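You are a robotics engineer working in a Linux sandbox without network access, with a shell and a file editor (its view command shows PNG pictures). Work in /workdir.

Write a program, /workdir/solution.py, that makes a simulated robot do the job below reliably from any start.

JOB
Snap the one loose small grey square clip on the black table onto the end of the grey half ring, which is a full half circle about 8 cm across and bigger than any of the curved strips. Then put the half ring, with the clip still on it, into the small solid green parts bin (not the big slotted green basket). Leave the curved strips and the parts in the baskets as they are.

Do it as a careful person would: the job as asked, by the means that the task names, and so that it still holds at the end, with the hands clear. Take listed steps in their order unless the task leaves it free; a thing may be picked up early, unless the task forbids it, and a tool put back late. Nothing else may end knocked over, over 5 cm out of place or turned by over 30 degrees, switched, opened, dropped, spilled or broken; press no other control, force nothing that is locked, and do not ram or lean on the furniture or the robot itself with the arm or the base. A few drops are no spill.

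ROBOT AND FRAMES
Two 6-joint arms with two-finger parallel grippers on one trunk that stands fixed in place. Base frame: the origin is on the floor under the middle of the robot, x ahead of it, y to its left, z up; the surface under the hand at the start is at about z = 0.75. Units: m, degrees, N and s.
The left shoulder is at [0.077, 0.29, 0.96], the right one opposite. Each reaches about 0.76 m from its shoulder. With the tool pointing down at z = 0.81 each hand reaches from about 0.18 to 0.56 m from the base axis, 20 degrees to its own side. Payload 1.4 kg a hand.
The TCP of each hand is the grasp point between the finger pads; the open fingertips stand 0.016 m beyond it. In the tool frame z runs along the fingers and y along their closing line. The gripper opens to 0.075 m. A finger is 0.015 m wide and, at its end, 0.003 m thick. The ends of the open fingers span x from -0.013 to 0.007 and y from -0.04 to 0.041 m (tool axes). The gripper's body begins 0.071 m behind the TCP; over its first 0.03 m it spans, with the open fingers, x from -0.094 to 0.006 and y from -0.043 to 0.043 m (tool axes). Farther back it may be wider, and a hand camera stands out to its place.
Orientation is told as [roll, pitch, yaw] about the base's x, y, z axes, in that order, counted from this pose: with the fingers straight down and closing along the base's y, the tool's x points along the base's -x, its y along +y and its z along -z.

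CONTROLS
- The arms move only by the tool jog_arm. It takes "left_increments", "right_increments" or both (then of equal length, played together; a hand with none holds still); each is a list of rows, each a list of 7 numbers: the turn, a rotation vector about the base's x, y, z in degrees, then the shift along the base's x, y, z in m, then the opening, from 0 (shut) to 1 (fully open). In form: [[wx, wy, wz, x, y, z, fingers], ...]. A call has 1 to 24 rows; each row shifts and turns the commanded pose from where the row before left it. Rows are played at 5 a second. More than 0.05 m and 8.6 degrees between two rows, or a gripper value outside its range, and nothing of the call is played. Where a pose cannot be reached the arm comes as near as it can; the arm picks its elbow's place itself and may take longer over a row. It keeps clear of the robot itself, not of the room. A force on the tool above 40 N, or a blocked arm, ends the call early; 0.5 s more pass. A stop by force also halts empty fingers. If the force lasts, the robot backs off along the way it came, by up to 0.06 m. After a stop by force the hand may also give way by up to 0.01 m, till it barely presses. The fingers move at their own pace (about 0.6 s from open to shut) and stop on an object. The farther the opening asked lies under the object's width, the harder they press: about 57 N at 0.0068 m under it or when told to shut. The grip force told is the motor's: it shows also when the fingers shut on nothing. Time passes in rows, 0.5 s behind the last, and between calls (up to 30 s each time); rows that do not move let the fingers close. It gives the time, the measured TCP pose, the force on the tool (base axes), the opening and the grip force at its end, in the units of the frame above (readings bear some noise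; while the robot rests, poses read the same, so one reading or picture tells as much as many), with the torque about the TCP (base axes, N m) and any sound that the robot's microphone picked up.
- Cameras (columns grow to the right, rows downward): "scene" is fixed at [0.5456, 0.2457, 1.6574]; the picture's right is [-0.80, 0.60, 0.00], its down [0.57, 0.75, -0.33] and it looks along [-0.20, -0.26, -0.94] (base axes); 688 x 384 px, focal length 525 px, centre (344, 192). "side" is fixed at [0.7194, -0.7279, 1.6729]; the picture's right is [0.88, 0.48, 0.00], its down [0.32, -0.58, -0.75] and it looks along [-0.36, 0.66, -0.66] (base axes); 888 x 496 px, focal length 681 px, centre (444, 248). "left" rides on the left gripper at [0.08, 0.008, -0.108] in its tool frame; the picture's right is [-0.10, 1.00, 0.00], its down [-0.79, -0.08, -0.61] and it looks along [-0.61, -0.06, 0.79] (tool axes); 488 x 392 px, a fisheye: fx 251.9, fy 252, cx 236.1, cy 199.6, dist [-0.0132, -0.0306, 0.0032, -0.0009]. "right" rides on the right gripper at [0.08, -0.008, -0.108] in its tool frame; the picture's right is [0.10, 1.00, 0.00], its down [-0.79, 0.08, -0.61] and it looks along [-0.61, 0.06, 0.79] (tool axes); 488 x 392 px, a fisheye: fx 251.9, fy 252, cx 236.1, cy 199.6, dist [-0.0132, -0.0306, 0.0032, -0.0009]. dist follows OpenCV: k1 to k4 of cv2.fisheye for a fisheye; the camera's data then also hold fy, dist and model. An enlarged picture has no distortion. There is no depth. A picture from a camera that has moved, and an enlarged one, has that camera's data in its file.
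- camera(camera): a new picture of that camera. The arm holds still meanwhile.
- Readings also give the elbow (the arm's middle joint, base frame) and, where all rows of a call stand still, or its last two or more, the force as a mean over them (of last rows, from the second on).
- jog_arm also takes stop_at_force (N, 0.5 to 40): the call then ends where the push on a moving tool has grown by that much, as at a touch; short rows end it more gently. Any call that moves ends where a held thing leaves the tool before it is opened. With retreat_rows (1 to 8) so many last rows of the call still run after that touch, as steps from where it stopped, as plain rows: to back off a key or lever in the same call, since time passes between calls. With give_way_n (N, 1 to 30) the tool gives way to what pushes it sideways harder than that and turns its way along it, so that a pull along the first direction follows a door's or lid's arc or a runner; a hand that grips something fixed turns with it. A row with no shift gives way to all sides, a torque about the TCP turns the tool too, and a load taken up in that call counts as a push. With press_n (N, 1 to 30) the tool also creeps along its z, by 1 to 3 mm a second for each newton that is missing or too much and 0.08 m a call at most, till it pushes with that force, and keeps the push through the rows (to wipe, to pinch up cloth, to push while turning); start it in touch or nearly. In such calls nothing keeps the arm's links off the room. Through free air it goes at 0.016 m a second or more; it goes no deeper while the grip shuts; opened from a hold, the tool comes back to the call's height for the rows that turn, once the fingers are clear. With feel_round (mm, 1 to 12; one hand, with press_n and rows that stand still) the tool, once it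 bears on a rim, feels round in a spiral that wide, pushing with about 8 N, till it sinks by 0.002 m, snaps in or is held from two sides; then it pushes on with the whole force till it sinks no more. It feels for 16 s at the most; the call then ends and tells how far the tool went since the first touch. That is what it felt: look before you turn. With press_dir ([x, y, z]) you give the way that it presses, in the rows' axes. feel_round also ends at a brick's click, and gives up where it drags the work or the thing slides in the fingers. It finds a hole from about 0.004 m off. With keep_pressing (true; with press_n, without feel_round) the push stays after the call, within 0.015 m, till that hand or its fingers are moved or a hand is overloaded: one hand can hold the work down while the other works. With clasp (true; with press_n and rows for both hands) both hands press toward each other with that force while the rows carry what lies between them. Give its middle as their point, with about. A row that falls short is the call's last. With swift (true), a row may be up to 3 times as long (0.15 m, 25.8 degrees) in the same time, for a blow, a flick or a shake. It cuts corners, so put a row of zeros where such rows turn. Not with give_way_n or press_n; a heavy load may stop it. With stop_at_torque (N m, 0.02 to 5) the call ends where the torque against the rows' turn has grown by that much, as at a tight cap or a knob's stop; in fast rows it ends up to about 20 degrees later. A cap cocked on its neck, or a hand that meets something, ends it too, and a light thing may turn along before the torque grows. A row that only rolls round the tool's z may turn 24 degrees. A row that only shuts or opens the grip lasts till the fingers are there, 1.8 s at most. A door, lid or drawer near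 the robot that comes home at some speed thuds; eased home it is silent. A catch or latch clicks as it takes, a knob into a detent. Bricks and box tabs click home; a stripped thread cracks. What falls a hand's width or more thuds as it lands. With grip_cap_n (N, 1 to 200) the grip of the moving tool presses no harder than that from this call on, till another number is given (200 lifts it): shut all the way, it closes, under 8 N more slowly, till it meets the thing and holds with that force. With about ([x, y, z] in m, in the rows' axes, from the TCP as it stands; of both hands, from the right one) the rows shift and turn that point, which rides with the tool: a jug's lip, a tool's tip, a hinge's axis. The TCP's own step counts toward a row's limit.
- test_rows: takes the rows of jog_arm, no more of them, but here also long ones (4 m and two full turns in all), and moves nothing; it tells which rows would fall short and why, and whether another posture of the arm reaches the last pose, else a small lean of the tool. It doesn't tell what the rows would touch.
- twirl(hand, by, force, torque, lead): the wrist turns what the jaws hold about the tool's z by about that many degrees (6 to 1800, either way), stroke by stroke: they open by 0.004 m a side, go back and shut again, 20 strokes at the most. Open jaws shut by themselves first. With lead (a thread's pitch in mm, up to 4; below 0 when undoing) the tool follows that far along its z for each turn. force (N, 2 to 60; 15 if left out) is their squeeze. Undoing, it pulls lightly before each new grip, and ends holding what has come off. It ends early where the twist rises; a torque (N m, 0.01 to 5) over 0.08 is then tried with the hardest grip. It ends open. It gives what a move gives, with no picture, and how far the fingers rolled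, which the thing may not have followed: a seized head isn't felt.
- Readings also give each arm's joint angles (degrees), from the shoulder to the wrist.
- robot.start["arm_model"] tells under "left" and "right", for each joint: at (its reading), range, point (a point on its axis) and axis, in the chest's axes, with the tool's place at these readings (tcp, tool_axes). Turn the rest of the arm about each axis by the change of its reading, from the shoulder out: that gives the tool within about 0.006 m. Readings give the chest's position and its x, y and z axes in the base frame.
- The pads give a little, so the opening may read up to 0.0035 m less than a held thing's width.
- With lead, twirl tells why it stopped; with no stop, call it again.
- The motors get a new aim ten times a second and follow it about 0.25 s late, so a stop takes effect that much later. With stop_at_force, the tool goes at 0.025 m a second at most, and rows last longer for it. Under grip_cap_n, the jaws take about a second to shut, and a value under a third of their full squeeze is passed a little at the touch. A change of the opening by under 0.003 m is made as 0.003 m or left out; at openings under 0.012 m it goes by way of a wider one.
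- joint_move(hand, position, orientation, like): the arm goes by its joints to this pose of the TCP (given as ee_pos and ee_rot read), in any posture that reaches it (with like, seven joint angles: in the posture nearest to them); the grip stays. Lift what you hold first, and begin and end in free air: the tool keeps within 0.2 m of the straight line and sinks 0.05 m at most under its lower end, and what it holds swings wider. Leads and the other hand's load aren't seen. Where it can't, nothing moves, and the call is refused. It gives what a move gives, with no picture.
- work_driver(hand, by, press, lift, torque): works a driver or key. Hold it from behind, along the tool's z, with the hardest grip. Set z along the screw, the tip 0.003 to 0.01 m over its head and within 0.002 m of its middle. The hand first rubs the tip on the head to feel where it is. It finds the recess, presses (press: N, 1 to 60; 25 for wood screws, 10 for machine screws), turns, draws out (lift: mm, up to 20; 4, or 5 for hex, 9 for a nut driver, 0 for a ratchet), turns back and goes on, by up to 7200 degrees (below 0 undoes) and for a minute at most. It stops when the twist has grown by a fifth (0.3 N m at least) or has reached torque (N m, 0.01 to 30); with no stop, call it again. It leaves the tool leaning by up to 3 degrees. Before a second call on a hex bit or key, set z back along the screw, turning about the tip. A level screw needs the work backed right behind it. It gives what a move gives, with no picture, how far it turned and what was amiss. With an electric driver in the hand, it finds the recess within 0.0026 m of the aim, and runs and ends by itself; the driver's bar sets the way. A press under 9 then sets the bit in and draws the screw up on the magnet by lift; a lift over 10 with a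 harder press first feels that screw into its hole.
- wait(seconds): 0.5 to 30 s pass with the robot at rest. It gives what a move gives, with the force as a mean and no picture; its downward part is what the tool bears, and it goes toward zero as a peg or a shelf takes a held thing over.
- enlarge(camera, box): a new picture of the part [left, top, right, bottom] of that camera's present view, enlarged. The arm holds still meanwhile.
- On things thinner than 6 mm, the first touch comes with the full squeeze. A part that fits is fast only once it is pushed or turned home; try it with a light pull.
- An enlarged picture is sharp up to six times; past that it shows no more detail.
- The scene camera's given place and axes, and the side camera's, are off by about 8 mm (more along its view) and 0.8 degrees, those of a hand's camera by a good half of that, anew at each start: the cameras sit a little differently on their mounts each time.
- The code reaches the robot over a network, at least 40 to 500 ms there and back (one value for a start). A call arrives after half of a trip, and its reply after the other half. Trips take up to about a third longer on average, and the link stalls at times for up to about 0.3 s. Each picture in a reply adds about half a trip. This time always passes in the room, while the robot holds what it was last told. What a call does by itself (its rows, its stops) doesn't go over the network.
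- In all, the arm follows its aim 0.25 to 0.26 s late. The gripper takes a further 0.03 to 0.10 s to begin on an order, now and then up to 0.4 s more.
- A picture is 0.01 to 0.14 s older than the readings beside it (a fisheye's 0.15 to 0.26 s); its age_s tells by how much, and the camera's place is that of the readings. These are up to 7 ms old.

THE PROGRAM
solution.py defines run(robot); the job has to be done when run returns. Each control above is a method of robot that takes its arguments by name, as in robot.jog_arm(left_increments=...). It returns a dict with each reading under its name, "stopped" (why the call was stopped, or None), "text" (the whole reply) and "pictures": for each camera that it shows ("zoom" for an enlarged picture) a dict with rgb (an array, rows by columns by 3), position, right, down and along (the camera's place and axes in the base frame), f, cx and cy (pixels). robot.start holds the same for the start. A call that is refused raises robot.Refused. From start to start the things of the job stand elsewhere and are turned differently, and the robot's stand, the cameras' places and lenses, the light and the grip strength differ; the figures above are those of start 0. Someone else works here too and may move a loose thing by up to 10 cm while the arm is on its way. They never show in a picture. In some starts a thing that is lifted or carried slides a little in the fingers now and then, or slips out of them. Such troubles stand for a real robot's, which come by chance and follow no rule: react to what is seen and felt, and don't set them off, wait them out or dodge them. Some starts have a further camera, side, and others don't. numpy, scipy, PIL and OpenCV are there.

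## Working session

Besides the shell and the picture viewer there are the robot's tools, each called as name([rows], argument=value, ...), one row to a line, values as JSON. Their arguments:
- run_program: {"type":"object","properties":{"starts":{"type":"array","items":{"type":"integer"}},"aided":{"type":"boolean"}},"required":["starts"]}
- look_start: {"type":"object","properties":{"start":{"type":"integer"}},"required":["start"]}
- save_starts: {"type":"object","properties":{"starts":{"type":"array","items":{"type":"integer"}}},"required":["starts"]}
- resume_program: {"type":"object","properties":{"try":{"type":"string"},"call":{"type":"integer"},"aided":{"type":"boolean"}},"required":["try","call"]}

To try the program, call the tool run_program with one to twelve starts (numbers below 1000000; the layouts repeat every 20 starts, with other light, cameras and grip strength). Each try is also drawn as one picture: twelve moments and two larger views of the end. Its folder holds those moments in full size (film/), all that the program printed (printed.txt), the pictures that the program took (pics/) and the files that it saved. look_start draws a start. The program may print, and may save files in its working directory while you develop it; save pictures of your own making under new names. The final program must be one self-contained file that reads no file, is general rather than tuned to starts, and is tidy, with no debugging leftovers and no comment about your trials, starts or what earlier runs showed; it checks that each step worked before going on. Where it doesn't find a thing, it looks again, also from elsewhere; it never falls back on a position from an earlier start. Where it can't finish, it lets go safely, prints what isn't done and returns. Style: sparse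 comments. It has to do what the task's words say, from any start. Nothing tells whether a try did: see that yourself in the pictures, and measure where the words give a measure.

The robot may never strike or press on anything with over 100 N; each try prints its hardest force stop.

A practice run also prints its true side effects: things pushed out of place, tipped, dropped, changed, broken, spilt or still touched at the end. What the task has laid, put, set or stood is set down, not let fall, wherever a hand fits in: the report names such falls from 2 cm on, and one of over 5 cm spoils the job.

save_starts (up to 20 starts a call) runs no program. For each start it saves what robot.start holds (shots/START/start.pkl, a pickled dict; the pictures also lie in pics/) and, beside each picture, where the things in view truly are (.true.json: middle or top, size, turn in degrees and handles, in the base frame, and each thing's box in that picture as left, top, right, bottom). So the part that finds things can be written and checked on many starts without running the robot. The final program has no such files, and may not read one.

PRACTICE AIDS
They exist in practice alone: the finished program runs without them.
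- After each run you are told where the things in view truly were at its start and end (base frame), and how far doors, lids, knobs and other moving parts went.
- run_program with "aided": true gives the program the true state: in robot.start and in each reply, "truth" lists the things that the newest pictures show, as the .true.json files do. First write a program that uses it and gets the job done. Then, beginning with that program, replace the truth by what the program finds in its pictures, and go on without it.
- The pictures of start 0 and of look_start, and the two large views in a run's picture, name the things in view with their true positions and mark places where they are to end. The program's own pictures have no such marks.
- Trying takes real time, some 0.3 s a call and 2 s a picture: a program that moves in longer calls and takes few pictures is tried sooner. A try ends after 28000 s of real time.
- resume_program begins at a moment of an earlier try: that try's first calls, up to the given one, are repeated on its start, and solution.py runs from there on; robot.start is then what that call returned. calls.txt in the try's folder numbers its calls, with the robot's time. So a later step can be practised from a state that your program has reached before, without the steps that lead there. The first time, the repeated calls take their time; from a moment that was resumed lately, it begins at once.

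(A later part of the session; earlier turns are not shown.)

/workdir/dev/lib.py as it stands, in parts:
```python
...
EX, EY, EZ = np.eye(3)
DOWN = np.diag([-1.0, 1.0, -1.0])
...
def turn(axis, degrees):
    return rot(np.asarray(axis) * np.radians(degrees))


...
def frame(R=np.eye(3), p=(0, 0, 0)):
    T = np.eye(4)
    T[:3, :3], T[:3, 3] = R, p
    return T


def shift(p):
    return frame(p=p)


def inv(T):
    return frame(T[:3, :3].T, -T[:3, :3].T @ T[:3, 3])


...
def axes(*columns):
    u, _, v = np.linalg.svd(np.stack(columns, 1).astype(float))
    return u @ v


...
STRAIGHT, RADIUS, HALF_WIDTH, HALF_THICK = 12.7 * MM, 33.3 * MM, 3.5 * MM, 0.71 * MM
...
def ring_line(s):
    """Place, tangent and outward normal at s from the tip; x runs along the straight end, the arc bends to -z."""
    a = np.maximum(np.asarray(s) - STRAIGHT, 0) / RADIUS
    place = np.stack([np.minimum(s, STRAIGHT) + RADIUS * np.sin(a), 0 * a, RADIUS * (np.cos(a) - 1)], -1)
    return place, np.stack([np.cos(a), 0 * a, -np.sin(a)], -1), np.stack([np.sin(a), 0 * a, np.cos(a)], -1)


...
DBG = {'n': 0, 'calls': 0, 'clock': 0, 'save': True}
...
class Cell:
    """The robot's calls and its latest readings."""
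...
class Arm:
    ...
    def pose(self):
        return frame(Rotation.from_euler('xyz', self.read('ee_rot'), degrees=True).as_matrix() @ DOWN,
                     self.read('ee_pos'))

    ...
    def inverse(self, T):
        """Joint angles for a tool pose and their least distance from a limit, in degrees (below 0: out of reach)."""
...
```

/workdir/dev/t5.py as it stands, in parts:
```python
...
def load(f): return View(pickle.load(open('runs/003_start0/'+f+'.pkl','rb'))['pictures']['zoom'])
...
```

```bash
cd /workdir; cat dev/p4_pair.py dev/dbg.py dev/e1.py dev/e3.py dev/e6.py dev/e7.py
```

```text
# ---------------------------------------------------------------- both parts in the hands

class Pair:
    """Tracks the ring's tip in the clip's frame with both hand cameras."""

    def __init__(self, ring_arm, clip_arm):
        self.ring_arm, self.clip_arm = ring_arm, clip_arm
        self.fix = np.eye(4)

    def read(self):
        return inv(self.clip_arm.pose) @ self.ring_arm.pose

    @property
    def tip(self):
        return inv(self.clip_arm.holds) @ self.fix @ self.read() @ self.ring_arm.holds

    def hand_for(self, tip):
        """The ring hand's pose that brings the tip there."""
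        return self.clip_arm.pose @ inv(self.fix) @ self.clip_arm.holds @ tip @ inv(self.ring_arm.holds)

    def views(self, margin, length):
        A, B, X = self.clip_arm.holds, self.ring_arm.holds, self.tip
        strip = ring_line(np.linspace(0, length, 8))[0]
        views = (self.clip_arm.look(np.vstack([apply(A, CLIP.P), apply(A @ X, strip)]), margin),
                 self.ring_arm.look(np.vstack([apply(B, RING.P), apply(B @ inv(X), CLIP.P)]), margin))
        dbg_dump(self, views)  # dbg
        return views

    def cover(self, clip, ring, other):
        """What covers a part in a view where clip and ring have these poses."""
        parts = [(self.clip_arm.covers, clip @ inv(self.clip_arm.holds)),
                 (self.ring_arm.covers, ring @ inv(self.ring_arm.holds)),
                 (other.hides, clip if other is CLIP else ring)]
        return lambda P, eye: np.any([f(apply(inv(T), P), apply(inv(T), eye)) for f, T in parts], 0)

    def sightings(self, views, A, X, B):
        return [(view, shape, T, view.seen(shape, T, self.cover(clip, ring, other)))
                for view, clip, ring in ((views[0], A, A @ X), (views[1], B @ inv(X), B))
                for shape, T, other in ((CLIP, clip, RING), (RING, ring, CLIP))]

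    def refine(self, views, A, X, B, reaches):
        which = [s[3] for s in self.sightings(views, A, X, B)]
        for reach in reaches:
            found = [view.measure(shape, T, w, reach) for view, shape, T, w in
                     zip(np.repeat(views, 2), (CLIP, RING) * 2, (A, A @ X, B @ inv(X), B), which)]
            links = [(A, None, None), (A, A @ X, None), (None, B, B), (None, None, B)]
            J = np.vstack([np.hstack([np.zeros((len(P), 6)) if T is None else jacobian(T, P, g) for T in link])
                           for link, (_, _, P, g) in zip(links, found)])
            ends = np.cumsum([len(f[0]) for f in found])
            J[ends[1]:ends[2], 6:12] *= -1
            d, good = solve(J, np.concatenate([f[0] for f in found]), np.concatenate([f[1] for f in found]),
                            reach, FREE * 3)
            A, X, B = A @ step(d[:6]), X @ step(d[6:12]), B @ step(d[12:])
        return np.array([g.sum() / max(len(g), 30) for g in np.split(good, ends[:-1])]), A, X, B

    def keep(self, views, scores, A, X, B):
        self.clip_arm.holds, self.ring_arm.holds = A, B
        self.fix = A @ X @ inv(B) @ inv(self.read())
        dbg_pair(self, views, scores, A, X, B)  # dbg

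    def find(self):
        """First sighting, when the arms' readings may be far off."""
        views = self.views(0.015, LENGTH)
        A, X, B = self.clip_arm.holds, self.tip, self.ring_arm.holds
        A = locate(views[0], CLIP, [A], 0.003, 3, 0.002, self.clip_arm.covers, 12)[1]
        B = locate(views[1], RING, [B], 0.003, 3, 0.002, self.ring_arm.covers, 12)[1]
        ring = locate(views[0], RING, [A @ X], 0.025, 9, 0.015, self.cover(A, A @ X, CLIP), 180)[1]
        return self.track(views, A, inv(A) @ ring, B, 0.008)

    def track(self, views, A, X, B, reach):
        found = [self.refine(views, A, X, B, (5, 4, 3, 2, 2))]
        rows, sums = 1e-3 * np.eye(3), np.zeros(3)
        for (view, shape, T, which), sign in zip(self.sightings(views, A, X, B)[1:3], (1, -1)):
            ring = A @ X if sign > 0 else B
            moved = view.slide(shape, T, which, reach, 2)[1]
            ray = apply(inv(ring), view.T[:3, 3])
            across = np.eye(3) - np.outer(ray, ray) / (ray @ ray)
            rows, sums = rows + across, sums + sign * across @ ring[:3, :3].T @ (moved - T)[:3, 3]
        found.append(self.refine(views, A, X @ shift(np.linalg.solve(rows, sums)), B, (6, 5, 4, 3, 2, 2)))
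        best = max(found, key=lambda f: f[0].sum())
        best = self.refine(views, *best[1:], (3, 2, 2))
        self.keep(views, *best)
        return best[0]

    def look(self):
        return self.track(self.views(0.005, LENGTH), self.clip_arm.holds, self.tip, self.ring_arm.holds, 0.004)
import pickle, time, os, sys
from PIL import Image
np.set_printoptions(precision=2, suppress=True, linewidth=200)
DBG = {'n': 0, 'calls': 0, 'clock': 0, 'save': True}
def dbg(*a):
    print('[%d %.0f]' % (DBG['calls'], DBG['clock']), *[round(float(x), 3) if isinstance(x, (float, np.floating)) else x for x in a])
def dbg_call(name, arguments, reply):
    DBG['calls'] += 1; DBG['clock'] = reply.get('clock', DBG['clock'])
    if reply.get('stopped'): dbg('STOPPED', name, reply['stopped'])
    known = ('left_', 'right_', 'chest', 'clock', 'left joints', 'right joints')
    if name != 'enlarge':
        for line in reply['text'].split('\n'):
            if line and not line.startswith(known) and not line.startswith('picture'): dbg('TEXT', line[:300])
def dbg_draw(view, items, scale=2):
    im = cv2.resize(view.rgb, None, fx=scale, fy=scale, interpolation=cv2.INTER_CUBIC)
    for (shape, T, which), col in zip(items, [(255, 0, 0), (0, 255, 0), (0, 100, 255)]):
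        for u, v in view.outline(shape, T, which)[2]:
            cv2.circle(im, (int((u*scale-.5)*16), int((v*scale-.5)*16)), 14, col, -1, cv2.LINE_AA, 4)
    return im
def dbg_save(im, tag):
    DBG['n'] += 1; DBG['last'] = im
    if DBG['save']: Image.fromarray(im).save('f%03d_c%03d_%s.jpg' % (DBG['n'], DBG['calls'], tag), quality=88)
def dbg_fit(view, shape, best, covered, scores):
    tag = 'clip' if shape is CLIP else 'ring' if shape is RING else 'other'
    im = dbg_draw(view, [(shape, best[1], view.seen(shape, best[1], covered))])
    cv2.putText(im, str([float(s) for s in scores]), (5, 50), 0, 0.8, (255, 255, 0), 2)
    dbg_save(im, tag)
def dbg_pose(T):
    return '%s mm %s deg' % (T[:3, 3]/MM, np.degrees(rotvec(T[:3, :3])))
def dbg_gap(A, B):
    d = gap(A, B); return '%s mm %s deg' % (d[:3]/MM, np.degrees(d[3:]))


def dbg_pair(pair, views, scores, A, X, B):
    s = pair.sightings(views, A, X, B)
    ims = [dbg_draw(views[k], [x[1:] for x in s[2*k:2*k+2]]) for k in (0, 1)]
    uv = views[1].pixels(apply(inv(views[1].T) @ B @ inv(X), np.zeros(3))) * 2
    u, v = np.clip(uv.astype(int), 160, 976 - 160)
    raw = cv2.resize(views[1].rgb, None, fx=2, fy=2, interpolation=cv2.INTER_CUBIC)
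    side = np.vstack([cv2.resize(i[v-160:v+160, u-160:u+160], (488, 488)) for i in (ims[1], raw)])
    dbg_save(np.hstack([ims[0], side]), 'pair')
    dbg('pair', scores, 'X', dbg_pose(X))
def dbg_state(L, R, pair=None):
    pickle.dump(dict(A=R.holds, B=L.holds, ml=L.mount, mr=R.mount, fix=pair.fix if pair else None), open('state%d.pkl' % DBG['calls'], 'wb'))
def dbg_load(robot, path):
    DBG['calls'] = int(path.split('state')[1][:-4])
    cell = Cell(robot); s = pickle.load(open('/workdir/runs/' + path, 'rb'))
    cell.lenses = pickle.load(open('/workdir/runs/' + os.path.dirname(path) + '/lenses.pkl', 'rb'))
    L, R = Arm.__new__(Arm), Arm.__new__(Arm)
    for a, side in ((L, 'left'), (R, 'right')):
        a.__init__(cell, side); a.grip = 0.0
    L.mount, R.mount, R.holds, L.holds = s['ml'], s['mr'], s['A'], s['B']
    pair = Pair(L, R)
    if s['fix'] is not None: pair.fix = s['fix']
    pickle.dump(cell.lenses, open('lenses.pkl', 'wb'))
    return cell, L, R, pair
def dbg_dump(pair, views):
    if DBG['save']: pickle.dump(dict(views=[(dict(rgb=v.rgb, f=v.f, cx=v.centre[0], cy=v.centre[1]), v.T) for v in views], A=pair.clip_arm.holds, B=pair.ring_arm.holds, X=pair.tip,
        oa=pair.clip_arm.opening, ob=pair.ring_arm.opening, read=pair.read()), open('views%03d.pkl' % DBG['calls'], 'wb'))
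class FakeArm:
    def __init__(s, holds, opening): s.holds, s.opening = holds, opening
    def covers(s, P, eye): return behind_fingers(P, eye, s.opening)
def dbg_replay(path):
    d = pickle.load(open(path, 'rb'))
    pair = Pair(FakeArm(d['B'], d['ob']), FakeArm(d['A'], d['oa']))
    pair.read = lambda: d['read']; pair.fix = d['A'] @ d['X'] @ inv(d['B']) @ inv(d['read'])
    pair.views = lambda *a: [View(*v) for v in d['views']]
    return pair
def ring_grasp(degrees):
    c, t, n = ring_line(STRAIGHT + RADIUS * np.radians(degrees))
    return inv(frame(axes(t, -n, EY), c - EY * (0.016 - HALF_WIDTH)))

CLIP_GRASP = frame(np.diag([1., -1, -1]), [0.0015, 0, 0.016 - 0.00217])

def pick(arm, shape, where, grasp, opening, ways):
    arm.grip = opening / WIDEST
    hover = shift(EZ * 0.04) @ where @ inv(grasp)
    arm.move(shift(EZ * 0.05) @ hover); arm.move(hover)
    view = arm.look(apply(inv(arm.pose) @ where, shape.P), 0.02)
    t = time.time()
    score, T = locate(view, shape, [inv(arm.pose) @ where @ w for w in ways], 0.02, 7, 0.01, arm.covers)
    where = arm.pose @ T
    dbg('hover', score, dbg_pose(where), time.time() - t)
    for height in (0.02, 0.011):
        arm.settle(shift(EZ * height) @ where @ inv(grasp))
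        view = arm.look(apply(inv(arm.pose) @ where, shape.P), 0.005)
        score, T = locate(view, shape, [inv(arm.pose) @ where], 0.005, 2, 0.003, arm.covers, 18)
        where = arm.pose @ T
        dbg('near', score, dbg_pose(where), dbg_gap(grasp, T))
    goal = where @ inv(grasp)
    for h in (0.006, 0.003, 0.0, -0.002, -0.002):
        arm.move(shift(EZ * h) @ goal, 0.004)
        dbg('down', dbg_gap(goal, arm.pose), arm.read('contact_force'))
    view = arm.look(apply(inv(arm.pose) @ where, shape.P), 0.005)
    score, T = locate(view, shape, [inv(arm.pose) @ where], 0.005, 2, 0.003, arm.covers, 18)
    dbg('at', score, dbg_gap(grasp, T))
    arm.set_grip(0)
    dbg('grip', arm.opening, arm.read('finger_force'), arm.read('contact_force'))
    arm.jog(EZ * 0.04, pace=0.01)
    view = arm.look(apply(grasp, shape.P), 0.005)
    score, T = locate(view, shape, [grasp], 0.005, 5, 0.003, arm.covers, 30)
    dbg('held', score, dbg_gap(grasp, T), arm.opening)
    return T

def run(robot):
    cell = Cell(robot)
    cell.call('wait', seconds=0.5)
    L, R = Arm(cell, 'left'), Arm(cell, 'right')
    for a in (L, R): a.calibrate()
    things = {t['name']: t for t in robot.start['truth']}
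    clip = frame(turn(EZ, 180), things['grey clip']['centre'])
    ring = frame(turn(EZ, 92.7) @ turn(EX, -90), np.array(things['half ring']['centre']) + [-0.031, -0.026, 0])
    R.move(frame(DOWN, [0.3, -0.2, 0.95]))
    pickle.dump(cell.lenses, open('lenses.pkl', 'wb'))
    L.holds = pick(L, RING, ring, ring_grasp(65), 0.02, [np.eye(4)])
    L.move(frame(turn(EX, -35) @ DOWN @ turn(EZ, 65), [0.29, 0.07, 0.87]))
    R.holds = pick(R, CLIP, clip, CLIP_GRASP, 0.03, [np.eye(4)])
    mate = frame(turn(EX, 55) @ DOWN, [0.34, -0.04, 0.83]) @ CLIP_GRASP
    R.move(mate @ inv(R.holds)); R.settle(mate @ inv(R.holds))
    pair = Pair(L, R)
    goal = pair.hand_for(shift([0.03, 0, 0.008]))
    L.move(goal); L.settle(goal)
    dbg('joints', L.read('joint angles'), R.read('joint angles'))
    dbg_state(L, R)
    dbg('read', dbg_pose(pair.tip))
    pair.find()
    for x in (0.018, 0.012):
        L.settle(pair.hand_for(shift([x, 0, -0.002])))
        dbg('read', dbg_pose(pair.tip))
        pair.look()
    dbg_state(L, R, pair)


def run(robot):
    cell, L, R, pair = dbg_load(robot, '011_start0/state77.pkl')
    slope = 0.4
    way = np.array([-1, 0, slope])
    def stroke(change, w=np.zeros(3)):
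        C = (R.pose @ R.holds)[:3, :3]
        tip = (L.pose @ L.holds)[:3, 3]
        back = np.r_[C @ (change - way * 0.02) + np.cross(C @ w, L.pose[:3, 3] - tip), C @ w]
        L.play([back / 2] * 2 + [np.zeros(6)] + [np.r_[C @ way * 0.02 / 5, 0, 0, 0]] * 5)
        dbg('read', dbg_pose(pair.tip), L.read('contact_force') @ C, R.read('contact_force') @ C)
        pair.look()
    def aim(x): return np.array([x, 0, -0.9 + (6.18 - x) * slope]) * MM
    pitch = turn(EY, 2)
    stroke(aim(11) - pair.tip[:3, 3])
    for k in range(4):
        stroke(aim(9.5) - pair.tip[:3, 3], rotvec(pitch @ pair.tip[:3, :3].T) * (k < 2))
    dbg_state(L, R, pair)
    stroke(aim(1.5) - pair.tip[:3, 3])
    dbg_state(L, R, pair)


STIFF = np.array([80, 80, 80, 10, 10, 10.])

class Load:
    def __init__(self, arm):
        self.arm, self.q0, self.offset = arm, arm.joints, np.zeros(6)
    def rows(self, force, point, n, twist=np.zeros(6)):
        arm = self.arm
        T, J = arm.forward(arm.joints)
        goal = J.T @ np.r_[force, np.cross(point - arm.pose[:3, 3], force)] / STIFF
        dq = np.linalg.solve(J, twist)
        way = [arm.forward(self.q0 + self.offset + (dq + goal - self.offset) * k / n)[0] for k in range(n + 1)]
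        self.offset, self.q0 = goal, self.q0 + dq
        return [[*map(float, np.degrees(rotvec(b[:3, :3] @ a[:3, :3].T))), *map(float, (b - a)[:3, 3]), 0.0] for a, b in zip(way, way[1:])]

def run(robot):
    cell, L, R, pair = dbg_load(robot, '014_start0/state103.pkl')
    A0, B0, L0, R0 = R.holds, L.holds, L.pose, R.pose
    l, r = Load(L), Load(R)
    for Fs in ((3, 6, 6), (9, 12, 15, 18, 21, 24, 20, 15, 10, 6, 6), (10, 14, 18, 22, 26, 30, 25, 20, 15, 10, 6, 6)):
        C = (R.pose @ R.holds)[:3, :3]; CL = (L.pose @ L.holds @ inv(pair.tip))[:3, :3]
        pl, pr = (L.pose @ L.holds)[:3, 3], apply(R.pose @ R.holds, [-0.004, 0, 0])
        w = -CL @ rotvec(pair.tip[:3, :3])
        rl, rr = [], []
        for k, F in enumerate(Fs):
            rl += l.rows(-F * CL[:, 0], pl, 1, np.r_[np.cross(w, L.pose[:3, 3] - pl), w] * (k == 0)); rr += r.rows(F * C[:, 0], pr, 1)
        reply = cell.call('jog_arm', left_increments=rl, right_increments=rr)
        dbg(max(Fs), 'L', (L.pose - L0)[:3, 3] @ C / MM, L.read('contact_force') @ CL, 'R', (R.pose - R0)[:3, 3] @ C / MM, R.read('contact_force') @ C, '%.4f' % L.opening)
        dbg('read', dbg_pose(pair.tip))
        views = pair.views(0.005, LENGTH)
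        B = locate(views[1], RING, [L.holds], 0.003, 4, 0.001, L.covers, 24)[1]
        pair.track(views, R.holds, frame(pair.tip[:3, :3], [-0.0042, 0, 0]), B, 0.003)
        dbg('slip', dbg_gap(A0, R.holds), dbg_gap(B0, L.holds))
        dbg_state(L, R, pair)
        if reply['stopped']: break


def run(robot):
    cell = Cell(robot)
    cell.call('wait', seconds=0.5)
    L, R = Arm(cell, 'left'), Arm(cell, 'right')
    for a in (L, R): a.calibrate()
    out = {'mounts': (L.mount, R.mount), 'truth': robot.start.get('truth')}
    def snap(arm, tag):
        raw = cell.call('camera', camera=arm.side)['pictures'][arm.side]
        zoom = cell.call('enlarge', camera=arm.side, box=[116, 0, 356, 240])['pictures']['zoom']
        out[tag] = dict(raw=raw, zoom=zoom, pose=arm.pose, mount=arm.mount)
    L.grip = R.grip = 1.0
    R.move(frame(DOWN, [0.40, -0.17, 0.93])); snap(R, 'R1')
    R.move(frame(DOWN, [0.30, -0.30, 0.95]))
    L.move(frame(DOWN, [0.42, 0.0, 0.93])); snap(L, 'L1')
    L.move(frame(DOWN, [0.48, 0.2, 0.95])); snap(L, 'L2')
    b = [t for t in robot.start['truth'] if 'bin' in t['name']]
    if b:
        L.move(frame(DOWN, [b[0]['centre'][0] + 0.02, b[0]['centre'][1], 0.90])); snap(L, 'L3')
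    pickle.dump(out, open('survey.pkl', 'wb'))
```

```bash
cd /workdir; cat > /tmp/sv.py <<'E'
import pickle, numpy as np, cv2, sys
from PIL import Image
rows=[]
for s in sys.argv[1:]:
    d=pickle.load(open(f'runs/025_start{s}/survey.pkl','rb'))
    r=[]
    for k in ('R1','L1','L2','L3'):
        im=d[k]['zoom']['rgb'] if k in d else np.zeros((488,488,3),np.uint8)
        r.append(cv2.resize(im,(440,440),interpolation=cv2.INTER_AREA))
    rows.append(np.hstack(r))
Image.fromarray(np.vstack(rows)).save('/tmp/m.png')
E
python3 /tmp/sv.py 1 2 3; cat runs/025_start1/printed.txt | cut -c1-200 | head -30; ls runs/025_start1
```

```text
[3 3] calibrate left 0.619 [ 6.43  0.66 -8.57]
[5 6] calibrate right 0.67 [-3.76  4.93  1.18]
[7 9] TEXT taken
[10 15] TEXT left hand out of reach, approached as far as the arm can: row 12 (row 12: joint 4 at its end (1 is at the shoulder); short by 0.006 m and 0.0 degrees)
[11 15] TEXT taken
[13 18] TEXT left hand out of reach, approached as far as the arm can: row 8 (row 8: joint 4 at its end (1 is at the shoulder); short by 0.011 m and 0.0 degrees)
[14 18] TEXT taken
[17 20] TEXT taken
calls.txt
f001_c003_other.jpg
f002_c005_other.jpg
film
film.png
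pics
printed.txt
solution.py
survey.pkl
```

View /tmp/m.png

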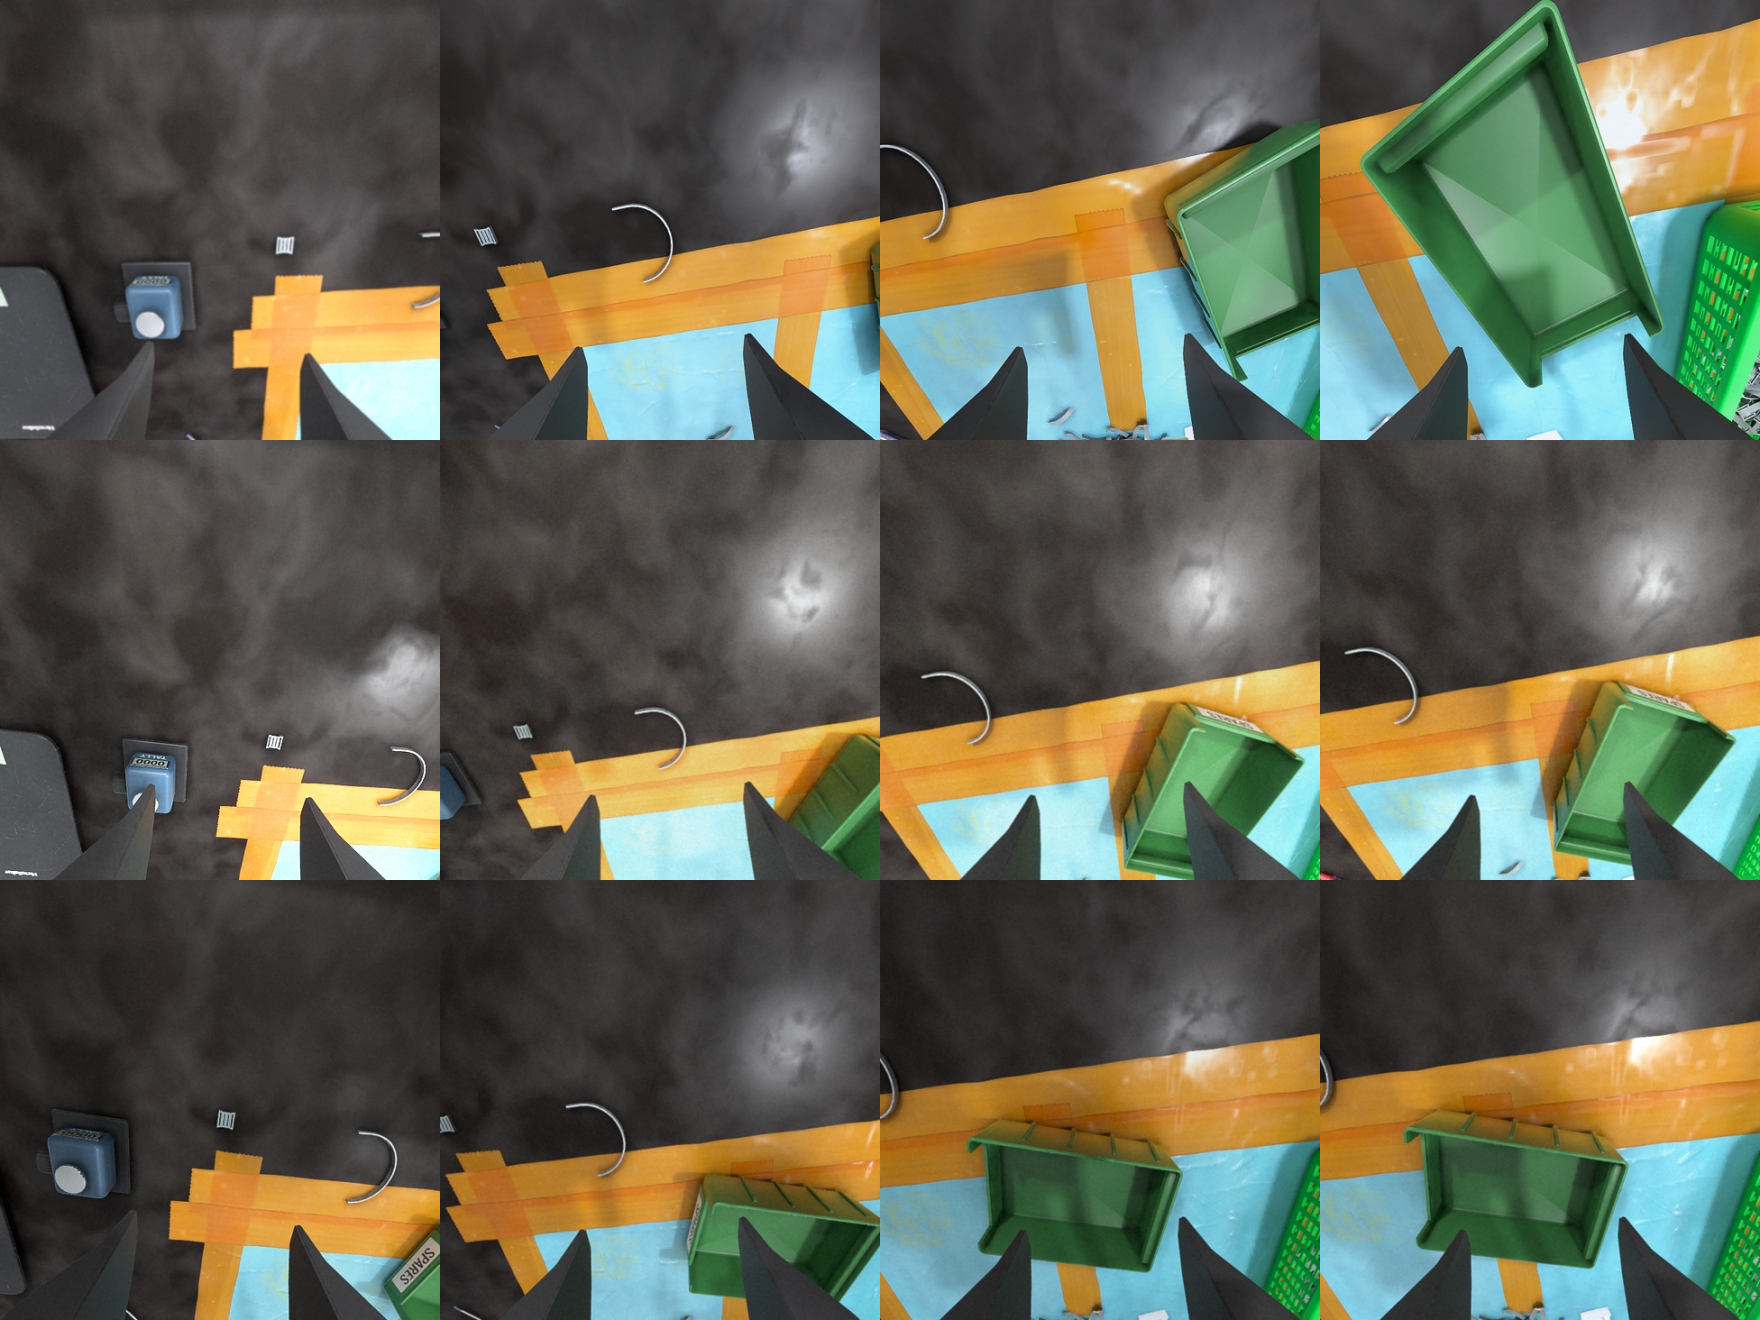

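```bash
cd /workdir; grep -h calibrate runs/025_start*/printed.txt; python3 dev/mont.py /tmp/m.png 4 runs/025_start{1,5,11,8}/f00[12]*.jpg; cat dev/mont.py
```

```text
[3 3] calibrate left 0.619 [ 6.43  0.66 -8.57]
[5 6] calibrate right 0.67 [-3.76  4.93  1.18]
[3 3] calibrate left 0.797 [ 7.2   5.79 -6.37]
[5 5] calibrate right 0.653 [ 2.02  2.04 -0.42]
[3 3] calibrate left 0.727 [-7.11  2.8   3.58]
[5 6] calibrate right 0.713 [-5.65  5.55  0.53]
[3 3] calibrate left 0.807 [-2.59  2.03  1.24]
[5 6] calibrate right 0.686 [ 1.82 -2.79 -0.38]
[3 3] calibrate left 0.676 [ 3.19  2.84 -2.8 ]
[5 6] calibrate right 0.594 [-2.97  4.52 10.58]
[3 3] calibrate left 0.783 [ 3.93  2.54 -5.15]
[5 6] calibrate right 0.758 [-2.9  -1.55 -0.38]
import sys
from PIL import Image, ImageDraw
def mont(files, out, cols=3, size=None):
    ims=[Image.open(f).convert('RGB') if isinstance(f,str) else Image.fromarray(f) for f in files]
    if size: ims=[i.resize((int(i.width*size/max(i.size)),int(i.height*size/max(i.size))),Image.LANCZOS) for i in ims]
    W=max(i.width for i in ims);H=max(i.height for i in ims)
    rows=(len(ims)+cols-1)//cols
    M=Image.new('RGB',(W*min(cols,len(ims)),H*rows))
    for j,i in enumerate(ims):
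        M.paste(i,((j%cols)*W,(j//cols)*H))
        if isinstance(files[j],str): ImageDraw.Draw(M).text(((j%cols)*W+3,(j//cols)*H+3),files[j].split('/')[-1],fill=(255,255,0))
    M.save(out)
if __name__=='__main__':
    mont(sys.argv[3:],sys.argv[1],int(sys.argv[2]))
```

View /tmp/m.png

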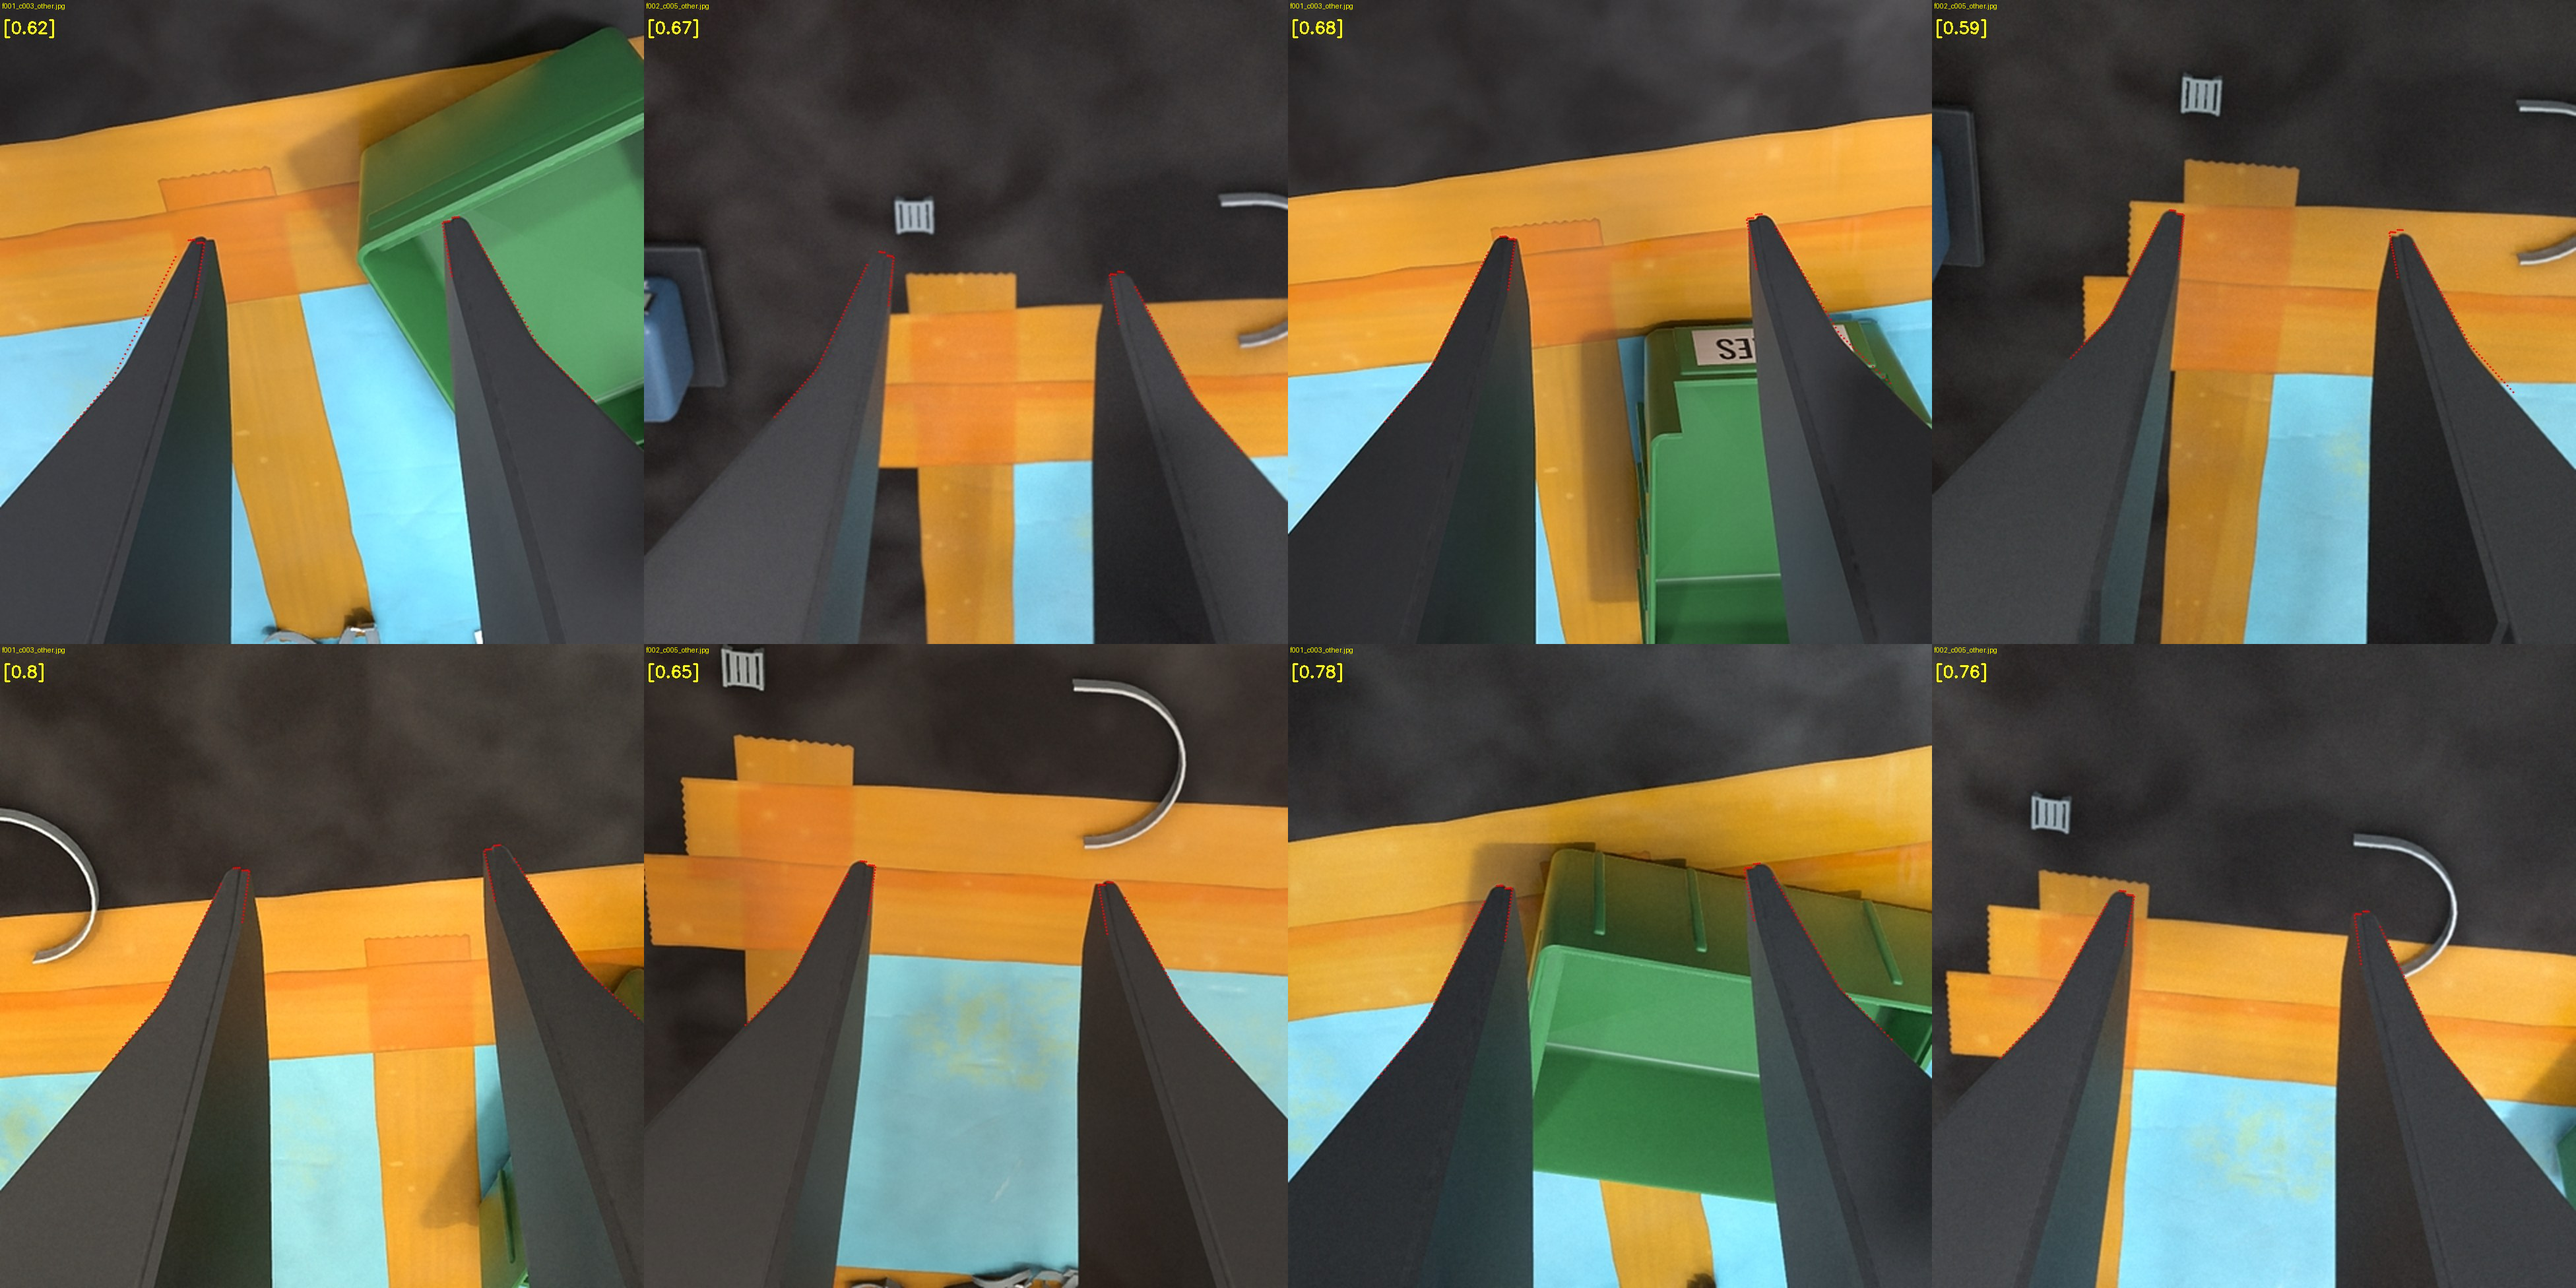

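```bash
cd /workdir; cat > dev/off.py <<'E'
import sys, pickle, json, glob
sys.path.insert(0,'/workdir/dev')
from lib import *
DBG['save']=False
class FakeRobot:
    def __init__(s, n): s.start=pickle.load(open(f'/workdir/shots/{n}/start.pkl','rb'))
def arms(n):
    c=Cell(FakeRobot(n)); return c, Arm(c,'left'), Arm(c,'right')
def truth(n):
    out={}
    for f in glob.glob(f'/workdir/shots/{n}/pics/*.true.json'):
        d=json.load(open(f))
        for t in (d if isinstance(d,list) else d.get('things',d)): out[t['name']]=t
    return out
def picture(png):
    d=json.load(open(png.rsplit('.',1)[0]+'.json')); d['rgb']=np.array(Image.open(png).convert('RGB')); return d
E
cat > /tmp/r.py <<'E'
from off import *
def ring_grasp(degrees):
    c, t, n = ring_line(STRAIGHT + RADIUS * np.radians(degrees))
    return inv(frame(axes(t, -n, EY), c - EY * (0.016 - HALF_WIDTH)))
CLIP_GRASP = frame(np.diag([1., -1, -1]), [0.0015, 0, 0.016 - 0.00217])
c,L,R=arms(0); print(np.degrees(L.limits).T)
print(truth(0).keys())
for n in range(20):
    c,L,R=arms(n); t=truth(n)
    rc=np.array(t['half ring']['centre']); ring=frame(turn(EZ, 92.7) @ turn(EX, -90), rc + [-0.031, -0.026, 0])
    clip=frame(turn(EZ,180), rc+[-0.025,-0.145,0])
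    g=ring@inv(ring_grasp(65)); h=clip@inv(CLIP_GRASP)
    b=[v for k,v in t.items() if 'bin' in k][0]; bc=b['centre']
    print(n, rc[:2], 'ring',[round(L.inverse(shift(EZ*z)@g)[1]) for z in (0,.04,.09)], round(np.degrees(L.inverse(g)[0][5])), 'clip',[round(R.inverse(shift(EZ*z)@h)[1]) for z in (0,.04,.09)],
      'bin',np.array(bc[:2]), b.get('turn'), [round(L.inverse(frame(DOWN,[bc[0],bc[1],z]))[1]) for z in (.775,.82,.865)], 'shoulder', L.points[0], 'R', R.pose[:3,3], 'L', L.pose[:3,3])
E
PYTHONPATH=dev python3 /tmp/r.py; ls runs/025_start1/pics; cat runs/025_start1/pics/*zoom*.json | head -c 900
```

```text
000_left.json
000_left.png
000_right.json
000_right.png
000_scene.json
000_scene.png
000_side.json
000_side.png
003_zoom.json
003_zoom.png
006_zoom.json
006_zoom.png
008_right.json
008_right.png
009_zoom.json
009_zoom.png
013_left.json
013_left.png
014_zoom.json
014_zoom.png
017_left.json
017_left.png
018_zoom.json
018_zoom.png
020_left.json
020_left.png
021_zoom.json
021_zoom.png
{"position": [0.2395, 0.2381, 1.1237], "right": [0.0982, 0.9952, 0.0053], "down": [0.7848, -0.0807, 0.6145], "along": [0.612, -0.0563, -0.7889], "f": 811.1, "cx": 244.1, "cy": 271.3, "age_s": 0.206}{"position": [0.1817, -0.0849, 1.1242], "right": [-0.1002, 0.9949, 0.0032], "down": [0.783, 0.0769, 0.6172], "along": [0.6139, 0.0643, -0.7868], "f": 796.1, "cx": 244.2, "cy": 278.1, "age_s": 0.186}{"position": [0.3168, -0.1757, 1.0402], "right": [-0.0974, 0.9952, -0.0048], "down": [0.7837, 0.0797, 0.6159], "along": [0.6134, 0.0562, -0.7878], "f": 332.2, "cx": 244.1, "cy": 417.5, "age_s": 0.202}{"position": [0.3219, 0.0456, 1.0535], "right": [0.1028, 0.9947, -0.0067], "down": [0.7817, -0.0766, 0.619], "along": [0.6152, -0.0688, -0.7854], "f": 332.2, "cx": 244.1, "cy": 417.5, "age_s": 0.183}{"position":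 [0.383, 0.1816, 1.0543], "right": [0.093, 0.9957, 0.0035], "down": [0.7852, -0.0756, 0.6146]Traceback (most recent call last):
  File "/tmp/r.py", line 1, in <module>
    from off import *
  File "/workdir/dev/off.py", line 3, in <module>
    from lib import *
  File "/workdir/dev/lib.py", line 4, in <module>
    import cv2
ModuleNotFoundError: No module named 'cv2'
```

```bash
cd /workdir; echo $PYTHONPATH; cp /tmp/r.py dev/r.py; python3 dev/r.py
```

```text
[[-148.  -88.    2.  -88.    2. -118.]
 [ 173.  118.  175.   88.  178.  118.]]
dict_keys(['half ring', 'green spare bin', 'grey clip', 'counter key', 'tally counter', 'reset knob'])
0 [ 0.4  -0.03] ring [14, 14, 14] -104 clip [50, 43, 33] bin [0.53 0.17] None [13, -180, -180] shoulder [0.06 0.3  0.92] R [ 0.26 -0.1   1.02] L [0.3  0.14 1.02]
1 [0.4  0.03] ring [10, 10, 10] -108 clip [47, 40, 31] bin [0.49 0.31] None [33, 26, 17] shoulder [0.06 0.3  0.92] R [ 0.26 -0.08  1.02] L [0.32 0.23 1.02]
2 [0.45 0.03] ring [5, 5, 5] -113 clip [39, 33, 24] bin [0.57 0.24] None [-180, -180, -180] shoulder [0.06 0.3  0.92] R [ 0.26 -0.1   1.02] L [0.28 0.19 1.02]
3 [ 0.4  -0.03] ring [14, 14, 14] -104 clip [50, 43, 33] bin [0.51 0.15] None [19, 10, -180] shoulder [0.06 0.3  0.92] R [ 0.29 -0.16  1.02] L [0.3  0.15 1.02]
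4 [ 0.4  -0.03] ring [14, 14, 14] -104 clip [50, 43, 33] bin [0.54 0.21] None [-180, -180, -180] shoulder [0.06 0.3  0.92] R [ 0.3  -0.14  1.02] L [0.3  0.14 1.02]
5 [ 0.4  -0.03] ring [14, 14, 14] -104 clip [50, 43, 33] bin [0.57 0.21] None [-180, -180, -180] shoulder [0.06 0.3  0.92] R [ 0.3  -0.15  1.02] L [0.3  0.15 1.02]
6 [ 0.4  -0.03] ring [14, 14, 14] -104 clip [50, 43, 33] bin [0.48 0.27] None [36, 28, 20] shoulder [0.06 0.3  0.92] R [ 0.27 -0.45  1.01] L [0.3  0.15 1.02]
7 [ 0.45 -0.07] ring [14, 14, 8] -104 clip [45, 38, 29] bin [0.54 0.22] None [13, -180, -180] shoulder [0.06 0.3  0.92] R [ 0.3  -0.13  1.02] L [0.3  0.14 1.02]
8 [ 0.4  -0.03] ring [14, 14, 14] -104 clip [50, 43, 33] bin [0.5  0.17] None [26, 18, 8] shoulder [0.06 0.3  0.92] R [ 0.26 -0.1   1.02] L [0.3  0.15 1.02]
9 [ 0.4  -0.03] ring [14, 14, 14] -104 clip [50, 43, 33] bin [0.51 0.25] None [29, 21, 12] shoulder [0.06 0.3  0.92] R [ 0.26 -0.08  1.02] L [0.29 0.17 1.02]
10 [ 0.4  -0.03] ring [14, 14, 14] -104 clip [50, 43, 33] bin [0.49 0.28] None [33, 25, 17] shoulder [0.06 0.3  0.92] R [ 0.31 -0.13  1.02] L [0.28 0.18 1.02]
11 [ 0.4  -0.07] ring [18, 18, 18] -100 clip [52, 44, 35] bin [0.55 0.18] None [-180, -180, -180] shoulder [0.06 0.3  0.92] R [ 0.3  -0.15  1.02] L [0.27 0.07 1.02]
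12 [0.4  0.03] ring [10, 10, 10] -108 clip [47, 40, 31] bin [0.55 0.23] None [-180, -180, -180] shoulder [0.06 0.3  0.92] R [ 0.27 -0.05  1.02] L [0.28 0.18 1.02]
13 [ 0.4  -0.03] ring [14, 14, 14] -104 clip [50, 43, 33] bin [0.49 0.24] None [33, 25, 17] shoulder [0.06 0.3  0.92] R [ 0.3  -0.15  1.02] L [0.3  0.14 1.02]
14 [ 0.45 -0.03] ring [10, 10, 10] -108 clip [43, 36, 27] bin [0.52 0.2 ] None [21, 12, -4] shoulder [0.06 0.3  0.92] R [ 0.26 -0.09  1.02] L [0.26 0.09 1.02]
15 [0.4  0.03] ring [10, 10, 10] -108 clip [47, 40, 31] bin [0.52 0.28] None [25, 17, 6] shoulder [0.06 0.3  0.92] R [ 0.27 -0.06  1.02] L [0.29 0.17 1.02]
16 [ 0.4  -0.03] ring [14, 14, 14] -104 clip [50, 43, 33] bin [0.55 0.25] None [-180, -180, -180] shoulder [0.06 0.3  0.92] R [ 0.27 -0.45  1.01] L [0.3  0.15 1.02]
17 [ 0.4  -0.07] ring [18, 18, 18] -100 clip [52, 45, 35] bin [0.54 0.19] None [10, -180, -180] shoulder [0.06 0.3  0.92] R [ 0.29 -0.17  1.02] L [0.26 0.08 1.02]
18 [ 0.45 -0.03] ring [10, 10, 10] -108 clip [43, 36, 27] bin [0.53 0.21] None [16, 4, -180] shoulder [0.06 0.3  0.92] R [ 0.25 -0.11  1.02] L [0.25 0.1  1.02]
19 [ 0.4  -0.03] ring [14, 14, 14] -104 clip [50, 43, 33] bin [0.48 0.26] None [35, 28, 19] shoulder [0.06 0.3  0.92] R [ 0.27 -0.45  1.01] L [0.3  0.15 1.02]
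```

```bash
cd /workdir; cat > dev/r.py <<'E'
from off import *
for n in (1,2,3,5,8,11): print(n, truth(n)['green spare bin'])
ims=[]
for s,k in ((1,'L3'),(5,'L3'),(8,'L3'),(11,'L3'),(2,'L3'),(3,'L3')):
    d=pickle.load(open(f'/workdir/runs/025_start{s}/survey.pkl','rb'))
    ims.append(cv2.resize(d[k]['zoom']['rgb'],None,fx=1.3,fy=1.3,interpolation=cv2.INTER_CUBIC))
Image.fromarray(np.vstack([np.hstack(ims[:3]),np.hstack(ims[3:])])).save('/tmp/m.png')
E
python3 dev/r.py
```

```text
1 {'name': 'green spare bin', 'centre': [0.489, 0.311, 0.787], 'size': [0.11, 0.17, 0.075], 'yaw': 112.0, 'tilt': 0, 'foot_top_z': [0.75, 0.825], 'handles': [[0.565, 0.342, 0.787]], 'box': [244, 124, 334, 245]}
2 {'name': 'green spare bin', 'centre': [0.566, 0.245, 0.787], 'size': [0.11, 0.17, 0.075], 'yaw': -112.0, 'tilt': 0, 'foot_top_z': [0.75, 0.825], 'handles': [[0.49, 0.276, 0.787]], 'box': [244, 189, 313, 277]}
3 {'name': 'green spare bin', 'centre': [0.512, 0.147, 0.787], 'size': [0.11, 0.17, 0.075], 'yaw': -13.0, 'tilt': 0, 'foot_top_z': [0.75, 0.825], 'handles': [[0.494, 0.067, 0.787]], 'box': [190, 177, 299, 255]}
5 {'name': 'green spare bin', 'centre': [0.575, 0.211, 0.787], 'size': [0.11, 0.17, 0.075], 'yaw': -93.0, 'tilt': 0, 'foot_top_z': [0.75, 0.825], 'handles': [[0.493, 0.216, 0.787]], 'box': [241, 190, 310, 280]}
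8 {'name': 'green spare bin', 'centre': [0.502, 0.174, 0.787], 'size': [0.11, 0.17, 0.075], 'yaw': 162.0, 'tilt': 0, 'foot_top_z': [0.75, 0.825], 'handles': [[0.527, 0.252, 0.787]], 'box': [209, 163, 308, 249]}
11 {'name': 'green spare bin', 'centre': [0.548, 0.183, 0.787], 'size': [0.11, 0.17, 0.075], 'yaw': 67.0, 'tilt': 0, 'foot_top_z': [0.75, 0.825], 'handles': [[0.624, 0.151, 0.787]], 'box': [266, 190, 324, 283]}
```

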